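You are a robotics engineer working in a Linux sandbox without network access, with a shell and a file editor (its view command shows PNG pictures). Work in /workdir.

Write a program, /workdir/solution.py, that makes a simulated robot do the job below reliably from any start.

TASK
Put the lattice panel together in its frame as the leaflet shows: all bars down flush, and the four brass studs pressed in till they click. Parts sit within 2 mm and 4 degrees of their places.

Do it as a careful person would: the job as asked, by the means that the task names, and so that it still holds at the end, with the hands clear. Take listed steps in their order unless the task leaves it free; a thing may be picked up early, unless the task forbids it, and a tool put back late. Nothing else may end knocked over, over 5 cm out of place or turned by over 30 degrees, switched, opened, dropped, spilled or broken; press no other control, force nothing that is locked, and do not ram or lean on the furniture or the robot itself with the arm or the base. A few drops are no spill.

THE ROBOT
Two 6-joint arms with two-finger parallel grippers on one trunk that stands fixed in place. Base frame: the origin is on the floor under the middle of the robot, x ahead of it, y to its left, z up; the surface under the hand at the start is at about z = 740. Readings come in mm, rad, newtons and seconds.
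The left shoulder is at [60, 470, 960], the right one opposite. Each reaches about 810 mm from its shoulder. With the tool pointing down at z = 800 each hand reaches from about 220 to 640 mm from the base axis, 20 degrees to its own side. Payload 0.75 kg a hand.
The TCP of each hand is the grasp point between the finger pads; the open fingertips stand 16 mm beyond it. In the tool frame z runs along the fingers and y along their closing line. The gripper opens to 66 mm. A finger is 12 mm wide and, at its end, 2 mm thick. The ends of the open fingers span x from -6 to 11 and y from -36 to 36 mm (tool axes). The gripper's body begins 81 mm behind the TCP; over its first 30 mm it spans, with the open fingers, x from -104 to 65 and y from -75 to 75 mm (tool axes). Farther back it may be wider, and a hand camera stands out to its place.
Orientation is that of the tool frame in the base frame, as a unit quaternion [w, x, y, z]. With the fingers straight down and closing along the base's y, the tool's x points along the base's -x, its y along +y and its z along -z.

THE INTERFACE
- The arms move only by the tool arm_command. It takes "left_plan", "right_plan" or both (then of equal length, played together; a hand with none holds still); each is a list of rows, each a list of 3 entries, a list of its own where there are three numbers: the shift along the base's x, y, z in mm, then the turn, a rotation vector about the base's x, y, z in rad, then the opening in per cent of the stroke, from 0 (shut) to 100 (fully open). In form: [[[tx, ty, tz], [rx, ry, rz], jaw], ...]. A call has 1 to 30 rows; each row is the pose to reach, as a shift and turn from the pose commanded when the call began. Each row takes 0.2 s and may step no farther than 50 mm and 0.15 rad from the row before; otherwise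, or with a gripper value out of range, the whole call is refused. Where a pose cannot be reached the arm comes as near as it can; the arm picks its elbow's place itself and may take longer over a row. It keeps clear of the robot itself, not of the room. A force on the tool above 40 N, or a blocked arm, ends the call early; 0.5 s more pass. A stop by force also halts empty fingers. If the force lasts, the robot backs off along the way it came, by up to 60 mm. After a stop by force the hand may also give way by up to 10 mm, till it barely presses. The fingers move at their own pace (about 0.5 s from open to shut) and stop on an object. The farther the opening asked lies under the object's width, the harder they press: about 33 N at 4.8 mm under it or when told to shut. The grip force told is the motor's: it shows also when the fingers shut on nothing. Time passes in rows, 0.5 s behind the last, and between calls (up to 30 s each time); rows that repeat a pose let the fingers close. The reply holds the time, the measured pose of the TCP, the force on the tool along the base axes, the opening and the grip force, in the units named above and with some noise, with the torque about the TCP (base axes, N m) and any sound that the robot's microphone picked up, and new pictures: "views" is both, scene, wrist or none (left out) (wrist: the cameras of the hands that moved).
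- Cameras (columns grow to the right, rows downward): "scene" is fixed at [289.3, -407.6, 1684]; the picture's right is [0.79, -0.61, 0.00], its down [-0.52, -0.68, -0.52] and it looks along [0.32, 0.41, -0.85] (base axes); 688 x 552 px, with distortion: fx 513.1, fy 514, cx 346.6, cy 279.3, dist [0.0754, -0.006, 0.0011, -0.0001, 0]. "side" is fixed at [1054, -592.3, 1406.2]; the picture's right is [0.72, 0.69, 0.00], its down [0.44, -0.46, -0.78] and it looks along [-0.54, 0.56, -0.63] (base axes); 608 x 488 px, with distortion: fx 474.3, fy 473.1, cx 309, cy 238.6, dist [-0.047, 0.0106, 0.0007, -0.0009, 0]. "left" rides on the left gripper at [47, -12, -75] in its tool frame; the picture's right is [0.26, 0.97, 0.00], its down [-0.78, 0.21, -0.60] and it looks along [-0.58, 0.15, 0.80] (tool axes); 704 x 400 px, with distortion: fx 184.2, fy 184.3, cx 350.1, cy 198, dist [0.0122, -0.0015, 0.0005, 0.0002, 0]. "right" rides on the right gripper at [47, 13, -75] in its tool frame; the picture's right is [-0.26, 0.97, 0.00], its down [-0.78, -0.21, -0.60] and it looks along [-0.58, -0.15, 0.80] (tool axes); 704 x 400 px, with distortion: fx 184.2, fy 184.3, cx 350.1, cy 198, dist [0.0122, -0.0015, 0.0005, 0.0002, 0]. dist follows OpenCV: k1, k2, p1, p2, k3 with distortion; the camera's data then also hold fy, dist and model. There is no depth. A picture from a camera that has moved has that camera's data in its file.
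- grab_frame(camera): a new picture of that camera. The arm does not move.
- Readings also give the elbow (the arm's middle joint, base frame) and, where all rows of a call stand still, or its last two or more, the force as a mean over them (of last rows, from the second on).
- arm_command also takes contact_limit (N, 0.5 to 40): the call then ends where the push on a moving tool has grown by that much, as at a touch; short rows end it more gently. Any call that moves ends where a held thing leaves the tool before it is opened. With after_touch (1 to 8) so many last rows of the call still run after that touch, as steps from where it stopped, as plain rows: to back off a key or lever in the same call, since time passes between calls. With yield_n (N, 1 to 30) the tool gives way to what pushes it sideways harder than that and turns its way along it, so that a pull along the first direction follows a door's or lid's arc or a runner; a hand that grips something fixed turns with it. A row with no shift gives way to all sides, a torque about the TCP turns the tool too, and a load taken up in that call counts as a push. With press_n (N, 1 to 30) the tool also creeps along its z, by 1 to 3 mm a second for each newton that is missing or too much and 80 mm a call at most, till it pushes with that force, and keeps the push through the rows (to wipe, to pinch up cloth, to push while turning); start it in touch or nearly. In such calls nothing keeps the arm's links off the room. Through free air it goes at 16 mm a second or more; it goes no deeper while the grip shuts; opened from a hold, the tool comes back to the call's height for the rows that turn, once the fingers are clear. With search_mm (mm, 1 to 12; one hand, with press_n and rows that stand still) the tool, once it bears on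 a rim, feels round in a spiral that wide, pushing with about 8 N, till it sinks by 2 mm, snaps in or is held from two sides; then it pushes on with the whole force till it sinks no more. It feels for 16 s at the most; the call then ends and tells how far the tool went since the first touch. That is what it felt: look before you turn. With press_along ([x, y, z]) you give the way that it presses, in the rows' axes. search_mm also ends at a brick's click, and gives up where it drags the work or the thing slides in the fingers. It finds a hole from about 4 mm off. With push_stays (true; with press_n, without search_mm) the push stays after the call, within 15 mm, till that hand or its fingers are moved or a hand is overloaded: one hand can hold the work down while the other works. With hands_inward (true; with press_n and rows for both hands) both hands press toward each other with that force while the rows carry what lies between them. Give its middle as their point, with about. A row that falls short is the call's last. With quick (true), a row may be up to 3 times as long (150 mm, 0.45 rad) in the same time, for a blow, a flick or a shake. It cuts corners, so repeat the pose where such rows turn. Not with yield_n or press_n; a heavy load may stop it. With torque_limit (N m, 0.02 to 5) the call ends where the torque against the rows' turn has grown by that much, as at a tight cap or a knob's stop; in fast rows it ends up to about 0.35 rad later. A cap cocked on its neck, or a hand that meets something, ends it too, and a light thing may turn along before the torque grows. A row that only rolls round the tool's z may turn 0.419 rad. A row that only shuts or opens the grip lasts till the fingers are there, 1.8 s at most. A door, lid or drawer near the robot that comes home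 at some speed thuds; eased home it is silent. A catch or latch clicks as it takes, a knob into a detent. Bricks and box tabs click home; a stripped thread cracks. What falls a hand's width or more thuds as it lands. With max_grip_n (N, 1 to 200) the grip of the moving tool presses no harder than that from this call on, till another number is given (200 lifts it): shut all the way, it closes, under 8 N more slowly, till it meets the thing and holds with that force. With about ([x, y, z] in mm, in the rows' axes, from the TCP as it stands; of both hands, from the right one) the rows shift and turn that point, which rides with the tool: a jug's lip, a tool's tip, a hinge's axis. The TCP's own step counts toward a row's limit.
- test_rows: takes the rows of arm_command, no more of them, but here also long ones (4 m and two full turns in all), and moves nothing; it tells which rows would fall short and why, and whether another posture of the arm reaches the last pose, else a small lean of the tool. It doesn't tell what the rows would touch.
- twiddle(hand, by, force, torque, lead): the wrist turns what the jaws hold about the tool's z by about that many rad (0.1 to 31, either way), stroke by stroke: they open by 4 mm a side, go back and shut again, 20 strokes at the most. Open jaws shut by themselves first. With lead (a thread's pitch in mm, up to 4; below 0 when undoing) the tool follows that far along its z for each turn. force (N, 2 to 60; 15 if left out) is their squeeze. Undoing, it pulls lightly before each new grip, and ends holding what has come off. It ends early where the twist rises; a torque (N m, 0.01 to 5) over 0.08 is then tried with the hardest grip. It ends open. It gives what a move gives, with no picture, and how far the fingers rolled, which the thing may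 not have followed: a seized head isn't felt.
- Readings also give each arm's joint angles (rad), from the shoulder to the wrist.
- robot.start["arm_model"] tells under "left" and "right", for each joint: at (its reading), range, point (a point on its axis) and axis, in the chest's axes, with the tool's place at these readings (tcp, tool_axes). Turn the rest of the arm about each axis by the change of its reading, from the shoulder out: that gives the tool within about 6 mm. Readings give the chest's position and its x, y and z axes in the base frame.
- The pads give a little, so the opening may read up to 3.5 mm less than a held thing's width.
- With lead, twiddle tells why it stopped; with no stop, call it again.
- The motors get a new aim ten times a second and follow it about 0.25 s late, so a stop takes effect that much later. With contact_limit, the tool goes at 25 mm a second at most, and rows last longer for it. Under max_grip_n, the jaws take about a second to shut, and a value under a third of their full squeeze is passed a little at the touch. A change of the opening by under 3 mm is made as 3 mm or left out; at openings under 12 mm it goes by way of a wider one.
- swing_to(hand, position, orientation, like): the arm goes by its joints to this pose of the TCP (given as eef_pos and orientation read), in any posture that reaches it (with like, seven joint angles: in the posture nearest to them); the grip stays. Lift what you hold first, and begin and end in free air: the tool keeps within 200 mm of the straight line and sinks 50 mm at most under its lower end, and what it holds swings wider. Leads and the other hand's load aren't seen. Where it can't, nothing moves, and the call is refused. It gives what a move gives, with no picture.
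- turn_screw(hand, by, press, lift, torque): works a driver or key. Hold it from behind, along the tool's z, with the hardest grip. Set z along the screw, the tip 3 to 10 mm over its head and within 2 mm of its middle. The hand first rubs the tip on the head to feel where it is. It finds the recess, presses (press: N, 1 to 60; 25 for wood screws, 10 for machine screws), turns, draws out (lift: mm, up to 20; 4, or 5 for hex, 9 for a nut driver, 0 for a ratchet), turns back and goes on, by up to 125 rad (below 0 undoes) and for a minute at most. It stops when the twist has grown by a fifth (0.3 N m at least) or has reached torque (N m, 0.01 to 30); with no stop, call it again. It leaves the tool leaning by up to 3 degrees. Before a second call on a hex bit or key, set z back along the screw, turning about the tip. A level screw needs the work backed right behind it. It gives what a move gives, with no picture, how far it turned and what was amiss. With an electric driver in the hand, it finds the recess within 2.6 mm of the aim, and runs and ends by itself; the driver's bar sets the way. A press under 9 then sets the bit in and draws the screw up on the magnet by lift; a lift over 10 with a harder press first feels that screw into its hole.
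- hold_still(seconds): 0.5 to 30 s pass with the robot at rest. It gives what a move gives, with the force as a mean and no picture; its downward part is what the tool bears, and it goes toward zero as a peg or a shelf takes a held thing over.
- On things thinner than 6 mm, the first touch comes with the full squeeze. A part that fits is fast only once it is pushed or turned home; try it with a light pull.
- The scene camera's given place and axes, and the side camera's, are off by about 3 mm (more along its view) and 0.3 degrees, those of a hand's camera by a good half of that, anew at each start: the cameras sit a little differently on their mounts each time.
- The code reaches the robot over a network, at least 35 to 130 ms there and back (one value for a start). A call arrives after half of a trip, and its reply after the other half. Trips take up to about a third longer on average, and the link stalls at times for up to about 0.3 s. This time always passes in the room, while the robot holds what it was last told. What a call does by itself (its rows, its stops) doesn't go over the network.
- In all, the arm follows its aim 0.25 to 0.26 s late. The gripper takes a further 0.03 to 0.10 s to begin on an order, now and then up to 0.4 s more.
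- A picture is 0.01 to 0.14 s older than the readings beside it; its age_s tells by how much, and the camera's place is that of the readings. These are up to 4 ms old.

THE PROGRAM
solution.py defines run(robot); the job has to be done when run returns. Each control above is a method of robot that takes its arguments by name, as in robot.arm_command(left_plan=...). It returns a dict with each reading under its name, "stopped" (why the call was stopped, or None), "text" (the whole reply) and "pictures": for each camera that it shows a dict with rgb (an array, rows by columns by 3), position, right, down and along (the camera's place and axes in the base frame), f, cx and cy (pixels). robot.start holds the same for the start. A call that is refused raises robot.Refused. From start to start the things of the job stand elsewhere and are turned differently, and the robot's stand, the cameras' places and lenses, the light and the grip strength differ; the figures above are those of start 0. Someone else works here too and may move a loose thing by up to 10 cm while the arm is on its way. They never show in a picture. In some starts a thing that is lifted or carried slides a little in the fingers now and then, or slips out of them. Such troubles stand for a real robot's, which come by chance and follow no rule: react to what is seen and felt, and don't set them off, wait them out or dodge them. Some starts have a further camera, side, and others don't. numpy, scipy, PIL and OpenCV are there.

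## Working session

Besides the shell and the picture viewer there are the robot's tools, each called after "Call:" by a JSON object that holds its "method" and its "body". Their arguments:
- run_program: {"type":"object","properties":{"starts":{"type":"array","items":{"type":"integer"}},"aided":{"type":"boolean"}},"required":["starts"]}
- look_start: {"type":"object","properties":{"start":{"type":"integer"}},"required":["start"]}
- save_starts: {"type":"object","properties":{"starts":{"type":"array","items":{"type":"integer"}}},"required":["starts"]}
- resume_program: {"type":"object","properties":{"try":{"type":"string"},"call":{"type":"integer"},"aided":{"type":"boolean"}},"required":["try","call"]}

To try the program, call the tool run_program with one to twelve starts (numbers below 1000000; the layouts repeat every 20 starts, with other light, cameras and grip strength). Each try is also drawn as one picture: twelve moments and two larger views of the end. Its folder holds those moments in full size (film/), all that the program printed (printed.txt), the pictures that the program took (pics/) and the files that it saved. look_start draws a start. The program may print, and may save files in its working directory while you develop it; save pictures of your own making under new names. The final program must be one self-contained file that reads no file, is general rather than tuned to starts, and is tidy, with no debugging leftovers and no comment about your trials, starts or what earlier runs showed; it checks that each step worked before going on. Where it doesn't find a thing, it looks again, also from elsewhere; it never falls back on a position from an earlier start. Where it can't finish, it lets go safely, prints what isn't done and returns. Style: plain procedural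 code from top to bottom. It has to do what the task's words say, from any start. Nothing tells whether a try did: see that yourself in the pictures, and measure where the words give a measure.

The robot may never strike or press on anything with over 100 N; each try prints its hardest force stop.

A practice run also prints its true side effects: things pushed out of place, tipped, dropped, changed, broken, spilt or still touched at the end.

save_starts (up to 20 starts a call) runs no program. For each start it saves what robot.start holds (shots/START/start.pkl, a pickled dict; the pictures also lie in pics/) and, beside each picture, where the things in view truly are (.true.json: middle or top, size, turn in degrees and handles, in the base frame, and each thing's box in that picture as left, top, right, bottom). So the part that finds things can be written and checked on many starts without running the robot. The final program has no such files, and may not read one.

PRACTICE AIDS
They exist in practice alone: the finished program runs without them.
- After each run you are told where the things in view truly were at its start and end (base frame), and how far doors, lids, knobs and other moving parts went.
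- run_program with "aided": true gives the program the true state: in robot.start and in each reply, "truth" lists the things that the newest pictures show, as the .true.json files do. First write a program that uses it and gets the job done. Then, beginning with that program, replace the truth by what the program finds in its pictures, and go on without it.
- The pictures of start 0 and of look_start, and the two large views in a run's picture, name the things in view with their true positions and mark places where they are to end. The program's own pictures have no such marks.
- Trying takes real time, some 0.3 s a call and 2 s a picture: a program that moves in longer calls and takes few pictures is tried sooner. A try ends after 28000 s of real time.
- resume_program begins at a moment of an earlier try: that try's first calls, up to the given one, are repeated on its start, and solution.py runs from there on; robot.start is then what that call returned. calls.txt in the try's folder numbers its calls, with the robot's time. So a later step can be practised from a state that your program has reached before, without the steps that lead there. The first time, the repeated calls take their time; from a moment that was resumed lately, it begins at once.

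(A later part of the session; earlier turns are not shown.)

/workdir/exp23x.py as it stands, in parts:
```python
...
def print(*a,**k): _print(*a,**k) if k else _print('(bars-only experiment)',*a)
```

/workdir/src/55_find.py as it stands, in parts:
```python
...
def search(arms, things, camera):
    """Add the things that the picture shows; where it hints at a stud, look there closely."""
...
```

```bash
cd /workdir; cat ov.py; cat an29.py | head -40
```

```text
# ov.py run out scale cols crop(x,y,w,h or -) n1 n2 ...   (n with suffix r: raw)
exec(open('/workdir/dev.py').read())
run,out,sc,cols,crop=sys.argv[1:6];sc=float(sc);ims=[]
PIC={9:3,26:5,40:10,33:6}
def load(run,n):
    L=pickle.load(open(f'/workdir/runs/{run}/look_{n:03d}.pkl','rb'))
    calls=[l for l in open(f'/workdir/runs/{run}/calls.txt')]
    f=sorted((x for x in glob.glob(f'/workdir/runs/{run}/pics/*.png') if not x.split('/')[-1].startswith('000')),key=lambda x:int(x.split('/')[-1].split('_')[0]))[L['pic'] if 'pic' in L else PIC[n]][:-4]
    j=json.load(open(f+'.json'));j['rgb']=cv2.imread(f+'.png')[:,:,::-1]
    c=camera_of(j);c['pose']=L['pose'];hide_fingers(c,L['tool'],L['gap']);return c,L,j
if __name__=='__main__':
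  for a in sys.argv[6:]:
    n=int(a.rstrip('r'));c,L,j=load(run,n)
    im=cv2.resize(j['rgb'][:,:,::-1],None,fx=sc,fy=sc,interpolation=cv2.INTER_CUBIC) if a[-1]=='r' else overlay(c,L['things'],sc,2.5)
    if crop!='-':
        x,y,w,h=[int(int(v)*sc) for v in crop.split(',')];im=np.ascontiguousarray(im[y:y+h,x:x+w])
    cv2.putText(im,a,(4,16),0,.55,(0,255,255),1);ims.append(im)
  cols=int(cols)
  while len(ims)%cols:ims.append(ims[0]*0)
  cv2.imwrite(out,np.vstack([np.hstack(ims[i:i+cols]) for i in range(0,len(ims),cols)]))
import sys
sys.argv=['x','r','o','1','1','-'];__name__='x'
exec(open('ov.py').read())
ims=[]
def pics(run): return sorted(glob.glob(f'runs/{run}/pics/*.png'),key=lambda x:int(x.split('/')[-1].split('_')[0]))
def cam(f):
    j=json.load(open(f[:-4]+'.json'));j['rgb']=cv2.imread(f)[:,:,::-1];return camera_of(j),j
def crop(c,j,P,w,label):
    p=project(c,apply(inverse(c['pose']),P));im=cv2.getRectSubPix(j['rgb'][:,:,::-1].copy(),(w,w),tuple(map(float,p)));im=cv2.resize(im,(300,300),interpolation=cv2.INTER_CUBIC);cv2.putText(im,label,(4,16),0,.55,(0,255,255),1);return im
c,j=cam([f for f in pics('025_start2') if 'scene' in f][-1]);ims.append(crop(c,j,[478,-372,750],50,'scene 180'));print([ray_at(c,r,760).round() for r in stray_brass(c,[])])
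ims.append(crop(c,j,[492,-36,750],50,'scene 90'))
for run,n,P in (('025_start2',152,[565,-369,765]),('025_start2',223,[492,-36,750]),('025_start4',34,[520,-378,768]),('025_start4',78,[379,-257,750]),('025_start4',118,[468,-112,770]),('025_start4',141,[415,31,750]),('025_start4',187,[383,-131,750]),('025_start4',189,[383,-131,750]),('025_start4',206,[383,-131,750]),('025_start4',213,[381,-124,750]),('025_start4',236,[491,-170,750])):
    try: c,K,j=load(run,n);ims.append(crop(c,j,P,60,'%s %d'%(run[-1],n)))
    except Exception as e: print(e)
for run,P in (('025_start5',[353,335,750]),('025_start7',[331,317,750])):
    c,j=cam([f for f in pics(run) if 'scene' in f][-1]);ims.append(crop(c,j,P,110,run))
while len(ims)%5: ims.append(ims[0]*0)
cv2.imwrite('pics/a.png',np.vstack([np.hstack(ims[i:i+5]) for i in range(0,len(ims),5)]))
```

```bash
cd /workdir; python3 ov.py 026_start104 pics/o.png 5 4 300,170,100,90 419r 419 431r 431 436r 436 441r 441 446r 446 450r 450
```

```text
(no output)
```

View /workdir/pics/o.png

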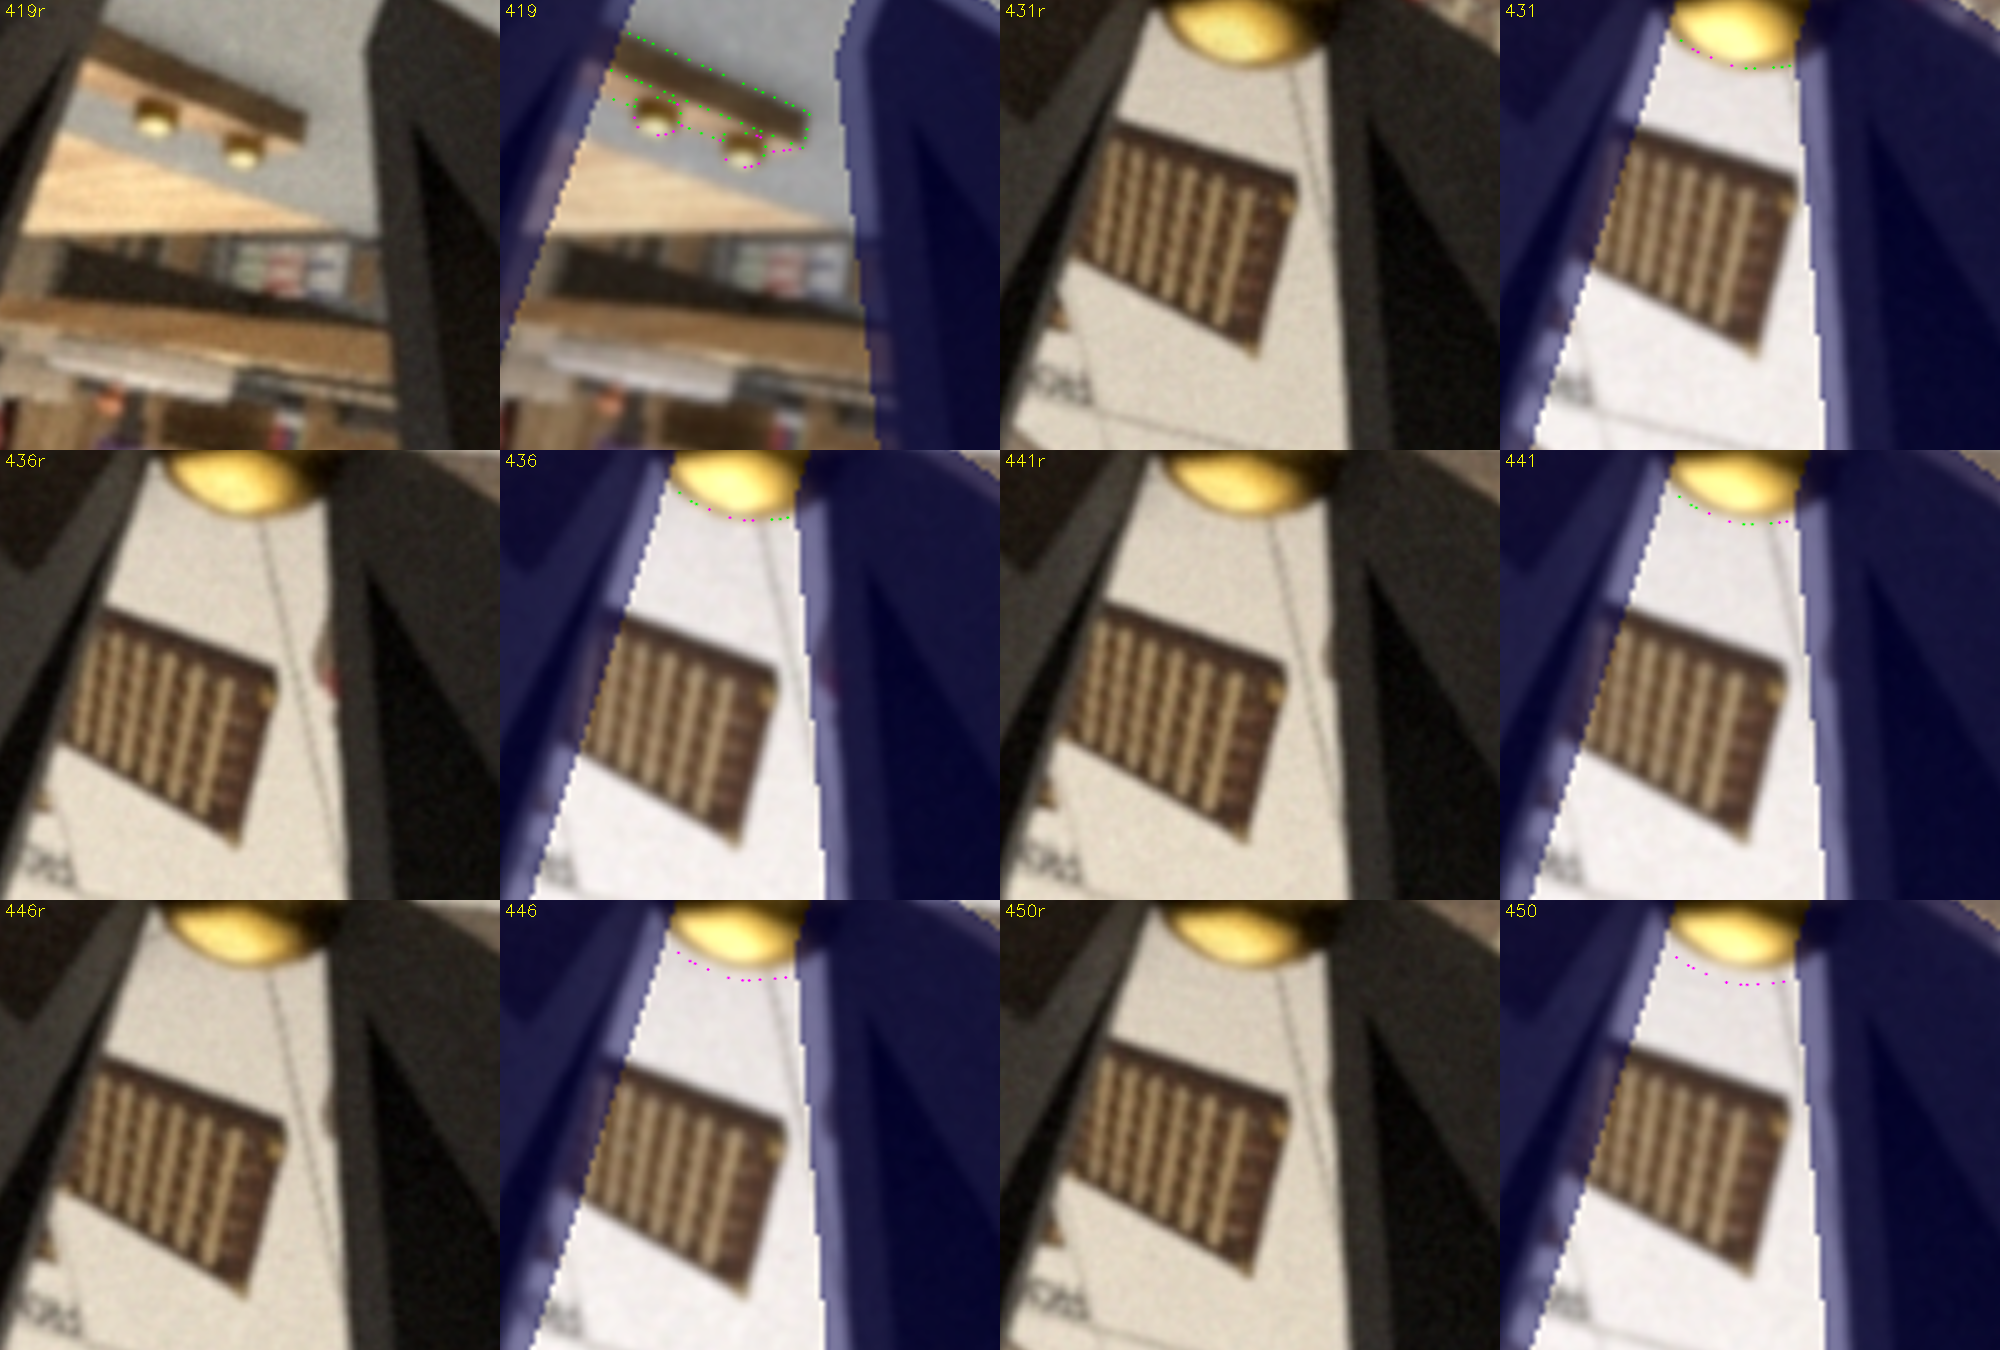

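```bash
cd /workdir; python3 ov.py 026_start104 pics/o.png 5 4 300,105,100,90 419r 419 431r 431 436r 436 441r 441 446r 446 468r 468
```

```text
(no output)
```

View /workdir/pics/o.png

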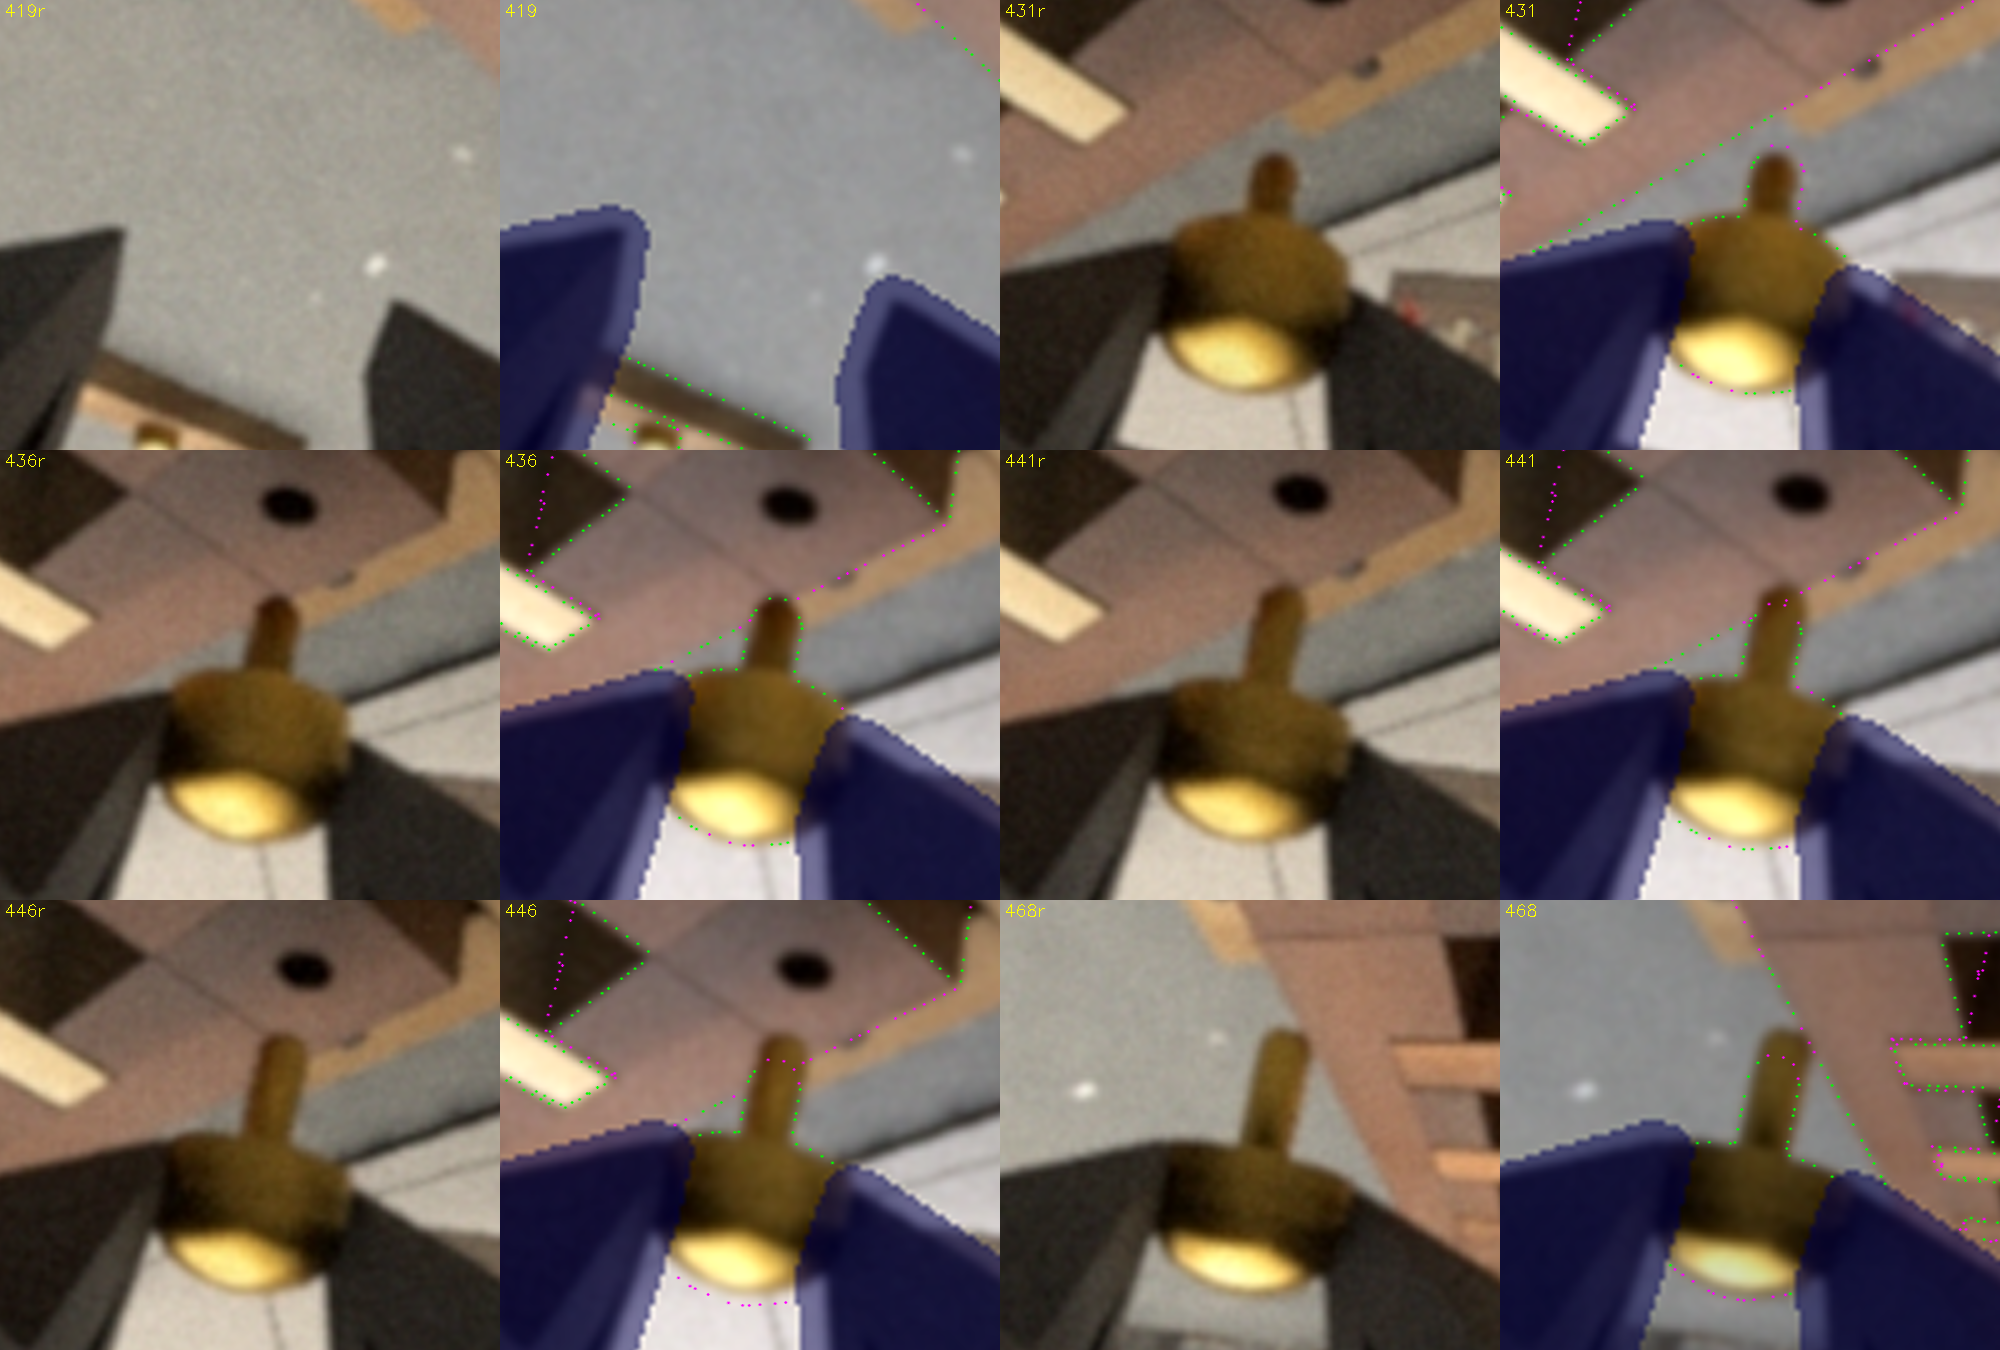

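```bash
cd /workdir; cat > an31.py <<'EOF'
import sys,re,glob
for run in sorted(glob.glob(f'runs/{sys.argv[1]}_*')):
    L=open(run+'/trace.txt').read().split('\n');kind=None;on=False
    for l in L:
        if l.startswith('TAKE'): kind=l.split()[5];hand=re.search('left|right',l).group(0)
        if kind!='stud': continue
        if l.startswith('  TO'): on=True;o='%s %s %s |'%(run[-3:],hand[0],re.sub(r'roll \S+ ','',l[5:]).split('strain')[0])
        elif on and l.startswith('  look'): m=re.search(r'look (\d+).*held (\S+) grip p (\[.*?\]) r (\[.*?\])',l);o+=' L%s %s %s'%(m.group(1),m.group(2),re.sub(' +',' ',m.group(3))) if m else ''
        elif on and l.startswith('  moved'): m=re.search(r'x (\S+) y \[ *(\S+).*z \[ *(\S+)',l);o+=' (%s %s %s)'%m.groups()
        elif on and ('lowered' in l or 'LOWER' in l): on=False;print(o[:330],'OK' if 'lowered' in l else 'FAIL')
        elif 'NOT HOME' in l: print('      NOT HOME')
EOF
python3 an31.py 026 | cut -c1-260
```

```text
104 r [ 468.8 -101.1] head 45 lean 15 False  | L408 m1.00/17 [-1. -0.1 -1.4] (-0.8 -0.3 6.5) (-1.0 -0.1 2.5) OK
104 l [690.9 204.8] head -60 lean 40 True  | L431 m0.57/23 [ 0.8 -0. 1.2] (3.6 -3.1 15.2) L436 m0.78/23 [1.1 0.1 1.1] (0.4 -1.9 12.8) L441 m0.70/23 [ 1.9 -0.1 0.7] (2.0 -2.8 14.5) L446 m0.54/24 [ 2.5 -0.1 0.9] (1.1 -2.3 14.8) L450 m0.46/24 [ 3. -0. 1.] (0.9 -2
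104 l [ 468.8 -101.1] head -30 lean 40 False  | L468 m0.58/26 [ 7. -0.2 -3.4] (0.2 -1.6 12.2) L474 m0.57/28 [ 6.8 -0.2 -2.8] (-1.9 -2.6 12.8) L478 m0.52/27 [ 6.5 -0.1 -2. ] (-0.4 -1.8 12.6) L482 m0.52/27 [ 6.3 -0.1 -1.4] (-0.9 -1.9 12.8) L488 m0.56/27 [ 6.2 -0
104 l [690.9 204.8] head 15 lean 40 False  | L500 m0.56/27 [ 5.8 -0. -0.3] (-2.8 -3.8 15.7) L506 m0.48/29 [ 4. -0. -0.5] (-0.2 -3.4 13.1) L512 m0.52/29 [2.9 0.1 0.1] (-1.1 -2. 13.7) L516 m0.46/28 [2.8 0.1 0.4] (-0.6 -1.4 13.3) L522 m0.54/28 [2.6 0.1 0.7] (-2.5
104 l [690.9 204.8] head -60 lean 40 False  | L535 m0.39/31 [2.4 0.1 1.1] (0.7 -1.8 13.1) L543 m0.37/30 [2.4 0.1 1.1] (1.0 -1.4 11.8) L548 m0.54/28 [ 6. -0.2 -5.3] (3.3 -0.8 10.6) L552 m0.50/28 [ 5.8 -0.2 -4.7] (1.2 -0.4 11.5) L556 m0.46/28 [ 5.5 -0.1 -4.2] (1
104 r [ 468.8 -101.1] head 45 lean 15 False  | L590 m0.89/18 [ 0.3 -0. -0.6] (0.4 0.1 6.) (0.2 -0.4 3.3) OK
104 l [690.9 204.8] head -60 lean 40 True  | L613 m0.57/21 [0.7 0. 0. ] (1.8 -0.8 13.9) L621 m0.72/18 [0.9 0.1 0.2] (0.6 -0. 6.2) (0.3 -0.1 4.6) OK
104 r [ 468.8 -101.1] head 45 lean 15 False  | L655 m0.67/18 [ 1.6 -0. -0.1] (0.4 0.2 5.3) (-0.3 -0.1 2.7) OK
104 l [468.9 204.9] head 15 lean 40 True  | L682 m1.00/26 [-1.2 0. -0.9] (-0.0 0.5 5.8) (0.3 0.4 2.6) OK
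104 r [ 690.8 -101.2] head 30 lean 45 True  | L716 m0.83/24 [-0.3 -0. 0.1] (-0.4 -0.8 5.4) (-0.4 0.2 2.5) OK
105 r [ 460.  -110.7] head 45 lean 15 False  | L404 m0.89/18 [ 0.8 -0.1 0.1] (-1.3 0.1 6.7) (-0.9 -0.4 3.1) OK
105 l [681.9 195.3] head 0 lean 40 True  | L426 m0.73/26 [0.3 0.2 0.6] (-1.3 -2.1 15.) L432 m0.71/24 [0.6 0.1 0.2] (-1.8 -2.3 14.7) L438 m0.79/24 [ 0.8 0.1 -0.4] (-0.4 -1.7 13.8) L444 m0.92/25 [0.3 0.1 0.2] (-0.4 0.6 7.) (-0.8 0.1 3.5) OK
105 r [ 460.  -110.7] head 45 lean 15 False  | L473 m1.00/19 [-0.2 0. -0.6] (0.4 -0.3 5.7) (0.6 -0.1 2.2) OK
105 l [459.9 195.3] head -90 lean 40 True  | L501 m0.58/24 [ 1. -0. -0.2] (1.7 -2.7 15.3) L508 m0.72/25 [ 0.1 0.1 -0.8] (0.3 0.4 6.7) (0.1 -0.1 3.6) OK
105 r [ 682.  -110.7] head 15 lean 45 True  | L542 m0.77/26 [ 0.7 -0.1 0.4] (2.7 -1.9 14.4) L549 m1.00/25 [ 0.7 -0.1 1. ] (4.2 -1.9 15.1) L554 m0.88/25 [ 0.7 -0.1 0.8] (3.8 -2.7 15.) L558 m0.84/25 [ 0.7 -0.1 0.7] (2.7 -0.7 15.1) L563 m0.80/25 [ 0.9 -0.1 0.7] (
105 r [ 460.  -110.7] head -15 lean 45 False  | L579 m0.96/24 [ 0.8 -0.2 1.1] (1.0 -0.4 7.8) (1.1 -0.3 7.5) OK
105 r [ 682.  -110.7] head 45 lean 45 True  | L598 m0.79/24 [-1.2 -0. -0.1] (0.1 0.2 7.7) (-0.9 -0. 3.1) OK
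105 r [ 460.  -110.7] head 45 lean 15 True  | L628 m0.94/17 [-0.1 -0. 0.2] (-1.0 0.3 6.) (-0.2 0. 2.9) OK
106 r [ 460.4 -106.4] head 45 lean 15 False  | L411 m0.80/20 [ 0.6 -0. -0.2] (-1.0 0. 5.9) (-0.6 0.2 2.4) OK
106 l [681.6 200.3] head 0 lean 40 True  | L432 m0.56/27 [-0.1 0.1 -0.8] (-0.7 -2.5 13.8) L441 m0.67/27 [-0.2 0.1 -1.2] (-1.3 -2.6 13.6) L448 m0.70/27 [-0.1 0. -1.4] (1.0 0.2 6.8) (0.8 0.3 2.9) OK
106 r [ 460.4 -106.4] head 45 lean 15 False  | L483 m0.89/19 [-0. -0. -0.4] (-0.4 -0.1 5.9) (-0.5 -0.1 1.2) OK
106 l [459.6 199.6] head -90 lean 40 True  | L507 m0.46/26 [-0.2 -0.1 0.6] (0.7 -4.2 15.9) L511 m0.88/26 [-2.2 -0. 0.2] (1.2 -4.3 12.6) L516 m0.42/26 [-2.2 -0. 0.2] (1.3 -3.7 11.9) L521 m0.15/27 [ 3.1 -0.6 -5.3] (1.1 -0.9 10.6) L526 m0.17/24 [ 3.1 -0.6 -5.3] (
      NOT HOME
106 l [459.6 199.6] head -135 lean 60 True  | L548 m0.75/32 [-0.5 -0. -0.1] (-0.5 -0.3 5.5) (-0.1 -0.2 3.7) OK
106 r [ 682.4 -105.7] head 30 lean 45 True  | L577 m0.62/21 [ 0.8 -0.1 0.6] (1.4 1.6 14.5) L584 m0.90/21 [ 1.1 -0.2 0.5] (-0.3 -0.7 6.2) (-0.2 -0.9 2.5) OK
106 r [ 460.4 -106.4] head 45 lean 15 True  | L615 m0.94/16 [-0.3 0. -0.5] (2.1 -2.4 13.9) L621 m0.87/15 [-0.3 0. -0.5] (0.4 -0.4 6.7) (-0.2 0.3 1.8) OK
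107 r [ 460.8 -115.7] head 45 lean 15 False  | L384 m0.79/19 [ 0.3 -0. -0.5] (0.0 -0.3 7.) (-0.1 0.3 3.4) OK
107 l [681.4 191.3] head 0 lean 40 True  | L404 m0.78/27 [-0.2 -0. -0.6] (-1.0 -3.5 12.9) L410 m0.64/25 [ 0.2 -0.1 -0. ] (0.0 -1.3 8.9) (0.3 -0.6 3.2) OK
107 r [ 460.8 -115.7] head 45 lean 15 False  | L447 m0.94/18 [-0. -0.1 -0.5] (-0.2 -0.9 6.1) (-0.0 -0.9 5.6) OK
107 l [459.4 190.3] head -90 lean 40 True  | L472 m0.29/24 [-0.2 1.7 -0.7] (0.2 -0.3 8.8) (1.0 -1.4 8.1) L479 m0.23/22 [ 3.9 -0.7 -10.3] (-2.4 1.4 3.3) (-0.9 1.2 1.8) OK
      NOT HOME
107 r [ 460.8 -115.7] head 45 lean 15 False  | L505 m0.95/20 [-0.6 -0.1 0. ] (-1.1 0.1 5.9) (-0.3 -0.2 3.3) OK
107 l [459.4 190.3] head -90 lean 40 True  | L529 m0.57/23 [ 1.1 -0.2 -0.4] (0.7 -0.9 12.1) L535 m0.71/24 [ 1.1 -0.1 0.1] (0.3 -0. 7.5) (0.3 0.1 1.6) OK
107 r [ 682.8 -114.7] head 15 lean 45 True  | L570 m1.00/29 [-2.7 -0.3 -0.4] (0.0 1.3 14.2) L574 m0.89/27 [-2.4 -0.2 -0.8] (-0.2 2. 14.2) L581 m0.89/27 [-2.3 -0.1 -1.1] (1.1 0.8 7.8) (0.1 -0.3 4.) OK
107 l [392.1  37. ] head -105 lean 55 False  | L616 m0.95/20 [-1.4 -0.1 0.8] (1.5 0.3 0.8) (0.7 4. -13.7) OK
107 r [ 460.8 -115.7] head 120 lean 55 True  | L639 m0.77/26 [ 0.7 -0.1 -0.8] (-0.3 -0.8 9.4) (-0.4 -0.6 2.8) OK
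108 r [ 458.1 -115. ] head 45 lean 15 False  | L399 m0.82/17 [ 0.6 -0.1 -1. ] (0.5 -0.1 6.2) (0.2 -0.7 2.9) OK
108 l [681.9 189.7] head -0 lean 40 True  | L422 m0.67/27 [-1.4 0.1 0.1] (-0.5 -3.3 15.1) L429 m0.70/27 [-1.1 0. -0.6] (-0.1 0.5 6.9) (-0.3 -0.4 6.2) OK
108 r [ 458.1 -115. ] head 45 lean 15 False  | L461 m0.88/17 [-0.2 -0.1 -0.6] (-0.4 -0.4 7.1) (0.4 0. 4.) OK
108 l [459.9 191. ] head 15 lean 40 True  | L486 m0.67/27 [-0.6 0.1 -0.4] (-2.4 -4.4 14.6) L494 m0.93/27 [-0.8 -0.2 -0. ] (-0.1 -1. 6.5) (0.5 -0. 2.6) OK
108 r [ 680.1 -116.3] head 30 lean 45 True  | L531 m0.89/27 [-2.5 -0.2 -1. ] (-0.2 3.1 14.8) L535 m0.81/26 [-2.2 -0.2 -2.2] (0.6 0.8 12.4) L540 m0.84/25 [-1.9 -0.2 -3. ] (0.4 -0.4 7.3) (0.3 0.7 5.2) OK
108 r [ 458.1 -115. ] head 45 lean 15 True  | L573 m0.88/16 [ 0.7 -0.1 -0.1] (-0.3 0.3 6.7) (-0.3 0.8 1.5) OK
109 r [ 462.8 -116.6] head 45 lean 15 False  | L392 m0.88/17 [-0.1 -0.1 -0.7] (-0.5 0.1 5.) (-0.0 -0. 1.8) OK
109 l [683.2 190.6] head 0 lean 45 True  | L417 m0.52/25 [-0.7 0. -1.4] (-0.5 -2.6 13.6) L422 m0.64/25 [-0.8 0. -1.8] (0.5 -2.1 13.2) L427 m0.60/25 [-0.6 0. -2. ] (1.1 -3.2 13.1) L434 m0.56/25 [-0.5 0. -2.1] (-0.3 0.3 6.8) (-0.2 0.2 6.4) OK
109 r [ 684.8 -115.4] head 30 lean 45 True  | L470 m0.70/23 [-0.6 0. -1.3] (2.3 2.2 12.3) L474 m0.78/23 [-0.7 0. -0.9] (-0.2 0.2 6.2) (-0.5 -0.4 1.6) OK
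109 r [ 462.8 -116.6] head 45 lean 15 False  | L503 m0.88/17 [-0.4 0. -0.3] (-0.6 0.1 5.1) (0.6 0.3 3.7) OK
109 l [461.2 189.4] head 30 lean 45 True  | L526 m0.96/25 [-0.1 0. 0.9] (-0.8 0.2 5.6) (0.0 -0.3 1.9) OK
109 r [ 462.8 -116.6] head 45 lean 15 True  | L562 m0.67/15 [-0.8 -0.2 -0.5] (-0.8 -0.4 3.7) (-1.1 -0.8 1.9) OK
110 r [ 467.1 -103.7] head 45 lean 15 False  | L383 m0.94/18 [-0.2 -0.2 -0.6] (-1.3 -0.2 6.3) (-0.3 -0.7 2.3) OK
110 l [688.8 202.5] head 0 lean 40 True  | L402 m0.79/24 [ 0.9 0.1 -0.4] (0.8 0.4 6.1) (0.6 0.2 3.4) OK
110 r [ 467.1 -103.7] head 45 lean 15 False  | L434 m0.81/16 [ 1.2 -0.1 -0.1] (-0.1 -0.5 6.) (0.0 -0.3 2.1) OK
110 l [466.8 202.3] head 15 lean 40 True  | L456 m1.00/25 [0.5 0.1 0.4] (0.1 0.5 4.6) (0.9 0.7 2.1) OK
110 r [ 689.1 -103.5] head 30 lean 45 True  | L492 m0.85/27 [-0.6 -0.2 -0.6] (2.2 -1. 14.5) L501 m0.78/27 [-0.4 -0.2 -1.1] (-0.6 -0.2 7.1) (-0.4 0. 2.4) OK
110 r [ 467.1 -103.7] head 45 lean 15 True  | L539 m0.82/17 [-0.4 -0.1 -0.7] (-0.9 -0.3 5.8) (-0.4 0.1 2.) OK
111 r [ 455.8 -116.9] head 45 lean 15 False  | L414 m0.83/18 [ 0.8 -0.1 -0.2] (-0.6 -0.7 5.3) (-0.3 -0.4 2.) OK
111 l [675.9 190.5] head -60 lean 45 True  | L452 m0.75/24 [ 1.2 0. -0.8] (1.3 -1. 14.2) L456 m0.75/24 [ 1.1 0. -0.6] (1.4 -1.8 14.4) L462 m0.75/24 [ 1.1 0.1 -0.5] (1.4 -3.1 13.4) L468 m0.84/25 [ 1.1 0.1 -0.3] (-0.1 0.2 8.9) (-0.2 0.6 2.8) OK
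111 r [ 455.8 -116.9] head 45 lean 15 False  | L500 m1.00/16 [ 0.5 -0.1 -0.9] (-0.7 -0.7 5.3) (-0.6 -0.3 1.6) OK
111 l [453.9 189.1] head -90 lean 45 True  | L525 m0.62/26 [ 0. 0. -0.3] (1.0 -0. 12.7) L534 m0.68/25 [-0.5 0.1 -1. ] (-0.1 0.2 7.) (0.2 -0.2 3.1) OK
111 r [ 677.8 -115.5] head 30 lean 45 True  | L569 m0.78/23 [-0.1 -0.2 -1.2] (1.0 2.8 13.4) L574 m0.83/24 [ 0.2 -0.1 -1.7] (0.5 -0.3 6.7) (0.7 0.4 5.8) OK
111 r [ 455.8 -116.9] head 45 lean 15 True  | L607 m0.88/17 [ 1.1 -0.2 -0.4] (2.4 -1.7 13.5) L616 m0.76/17 [ 1.2 -0.1 -0.7] (-0.5 0.3 6.1) (-0.5 -0.3 4.8) OK
112 r [ 463.6 -102.1] head 45 lean 15 False  | L378 m0.94/16 [ 0.4 -0.1 -1. ] (0.5 0.2 5.8) (-0.0 -0.1 3.2) OK
112 l [685.9 203.7] head -0 lean 45 True  | L399 m0.50/32 [-0.9 0. -0.8] (-0.5 -3.2 14.9) L406 m0.77/31 [-1.3 -0. -1.3] (0.1 -2.6 12.6) L412 m0.78/32 [-1. -0.1 -1.4] (0.6 -0.9 8.9) (0.0 -0.3 4.) OK
112 r [ 463.6 -102.1] head 45 lean 15 False  | L449 m0.71/17 [ 1.2 -0.1 0.1] (-0.5 -0.4 6.3) (-0.2 -0.3 3.3) OK
112 l [463.9 203.9] head 30 lean 45 True  | L467 m0.67/30 [ 0.4 -0.1 -0.5] (-2.4 -2.2 15.) L471 m0.97/31 [-0.6 -0.2 0.3] (-0.0 0.2 5.8) (-0.4 0.6 2.2) OK
112 r [ 685.6 -102.3] head 30 lean 45 True  | L506 m0.36/25 [-1.3 0.2 -0.6] (2.0 -2.4 15.9) L511 m0.64/25 [-1.7 -0.3 -2.4] (1.7 -2. 14.5) L515 m0.72/25 [-1.4 -0.2 -3.8] (-0.1 -0.3 7.2) (0.6 -0.5 1.8) OK
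112 r [ 463.6 -102.1] head 45 lean 15 True  | L546 m0.88/16 [ 0.8 -0.2 -0.8] (0.3 -0.1 6.1) (-0.7 0. 3.4) OK
113 r [ 459.6 -111.9] head 45 lean 15 False  | L384 m0.78/18 [ 1. -0.1 -0. ] (-0.7 -0.4 5.9) (-0.2 -0.6 1.7) OK
113 l [682.8 193.3] head -0 lean 40 True  | L403 m0.64/28 [-0.5 0.1 -0.6] (-2.8 -1.6 14.2) L408 m0.74/27 [-0.4 -0. -0.8] (-0.3 0.6 5.8) (-0.4 -0.7 3.4) OK
113 r [ 459.6 -111.9] head 45 lean 15 False  | L439 m0.94/17 [ 0. -0.1 -0.4] (-0.8 0.7 5.) (-0.5 0.5 2.1) OK
113 l [460.8 194.1] head -90 lean 40 True  | L461 m0.77/26 [-0.6 -0. 0. ] (1.6 -2.6 14.9) L466 m0.74/27 [-0.8 0. -0.1] (0.4 0.8 5.7) (0.5 0.6 2.8) OK
113 r [ 681.6 -112.7] head 15 lean 45 True  | L501 m0.67/24 [ 1.2 -0.2 0.5] (2.6 -0.4 14.3) L507 m0.70/23 [ 1.5 -0.2 -0.2] (-0.1 -0.5 8.1) (0.3 -0.3 3.3) OK
113 r [ 459.6 -111.9] head 45 lean 15 True  | L542 m0.82/17 [-0.3 -0.2 -0.9] (-0.9 0.4 6.) (-0.4 -0.3 1.7) OK
114 r [ 460.3 -111. ] head 45 lean 15 False  | L381 m0.88/16 [ 0.7 -0. 0.3] (-0.3 0.3 5.7) (-0.5 -0.2 2.9) OK
114 l [682.8 194.7] head -0 lean 40 True  | L410 m0.52/25 [ 1.4 0.1 -0.1] (-0.2 -2.4 13.8) L415 m0.60/25 [1.7 0. 0. ] (-0.6 -1.5 13.2) L419 m0.68/25 [1.8 0. 0.2] (0.3 0.4 7.4) (-0.3 -0.5 4.6) OK
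114 r [ 460.3 -111. ] head 45 lean 15 False  | L459 m0.94/18 [ 0.1 -0. -0.2] (-1.0 0.1 5.2) (-0.8 0.3 3.) OK
114 l [460.8 195. ] head 30 lean 45 True  | L485 m0.96/25 [-0.1 0. 0.5] (-0.3 0.3 6.3) (0.3 0.1 2.) OK
114 r [ 682.3 -111.3] head 15 lean 45 True  | L519 m0.83/24 [ 0.9 -0.1 1.6] (0.7 3.6 14.9) L524 m0.88/24 [ 0.8 -0.1 1.7] (-0.7 3.9 15.2) L529 m0.91/22 [ 0.8 -0.1 1.7] (-0.3 3.9 15.) L533 m0.78/23 [ 0.7 -0.1 1.8] (-1.0 3.5 14.8) L542 m0.86/22 [ 0.7 -0.1 2. ] (-
114 r [ 460.3 -111. ] head 90 lean 45 False  | L555 m1.00/22 [ 0.9 -0.1 1.9] (0.3 -0.6 6.1) (0.3 -1.2 3.2) OK
114 r [ 682.3 -111.3] head 15 lean 45 True  | L574 m0.56/25 [ 1.1 -0. -0.5] (0.5 -0.8 7.1) (0.1 -0.2 5.2) OK
114 r [ 460.3 -111. ] head 45 lean 15 True  | L615 m0.94/16 [ 0.1 -0.1 -0.1] (0.2 -0.2 5.9) (-0.5 -0.1 1.8) OK
115 r [ 458.9 -109.5] head 45 lean 15 False  | L454 m0.90/20 [ 0.3 -0. -0.6] (-0.1 -0.3 7.) (0.1 -0.1 2.3) OK
115 l [681.2 196.4] head -0 lean 40 True  | L475 m0.73/26 [ 0.2 0.1 -0.3] (-2.5 -3.2 13.7) L484 m1.00/25 [0.4 0. 0.5] (-1.7 -2.8 14.4) L493 m0.84/25 [ 0.5 -0. 0.5] (0.0 -1.3 7.1) (0.6 -0.1 2.6) OK
115 r [ 458.9 -109.5] head 45 lean 15 False  | L522 m1.00/17 [-0.3 -0.1 -1.8] (-0.3 -0.1 5.9) (-0.0 0.1 2.7) OK
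115 l [459.2 196.5] head -90 lean 40 True  | L544 m0.54/28 [-0.9 -0. -1.5] (-0.3 -1.2 12.9) L548 m0.64/28 [-0.7 -0.1 -1.7] (-0.0 0.2 4.6) (0.4 -0.3 1.2) OK
115 r [ 680.9 -109.6] head 30 lean 45 True  | L583 m0.81/26 [-0.9 -0.2 -1.4] (-0.4 -0.5 7.) (-0.6 -0.3 3.8) OK
115 r [ 458.9 -109.5] head 45 lean 15 True  | L616 m0.82/17 [ 0.4 -0.1 -0.4] (0.3 -0.3 5.7) (0.3 -0. 1.3) OK
```

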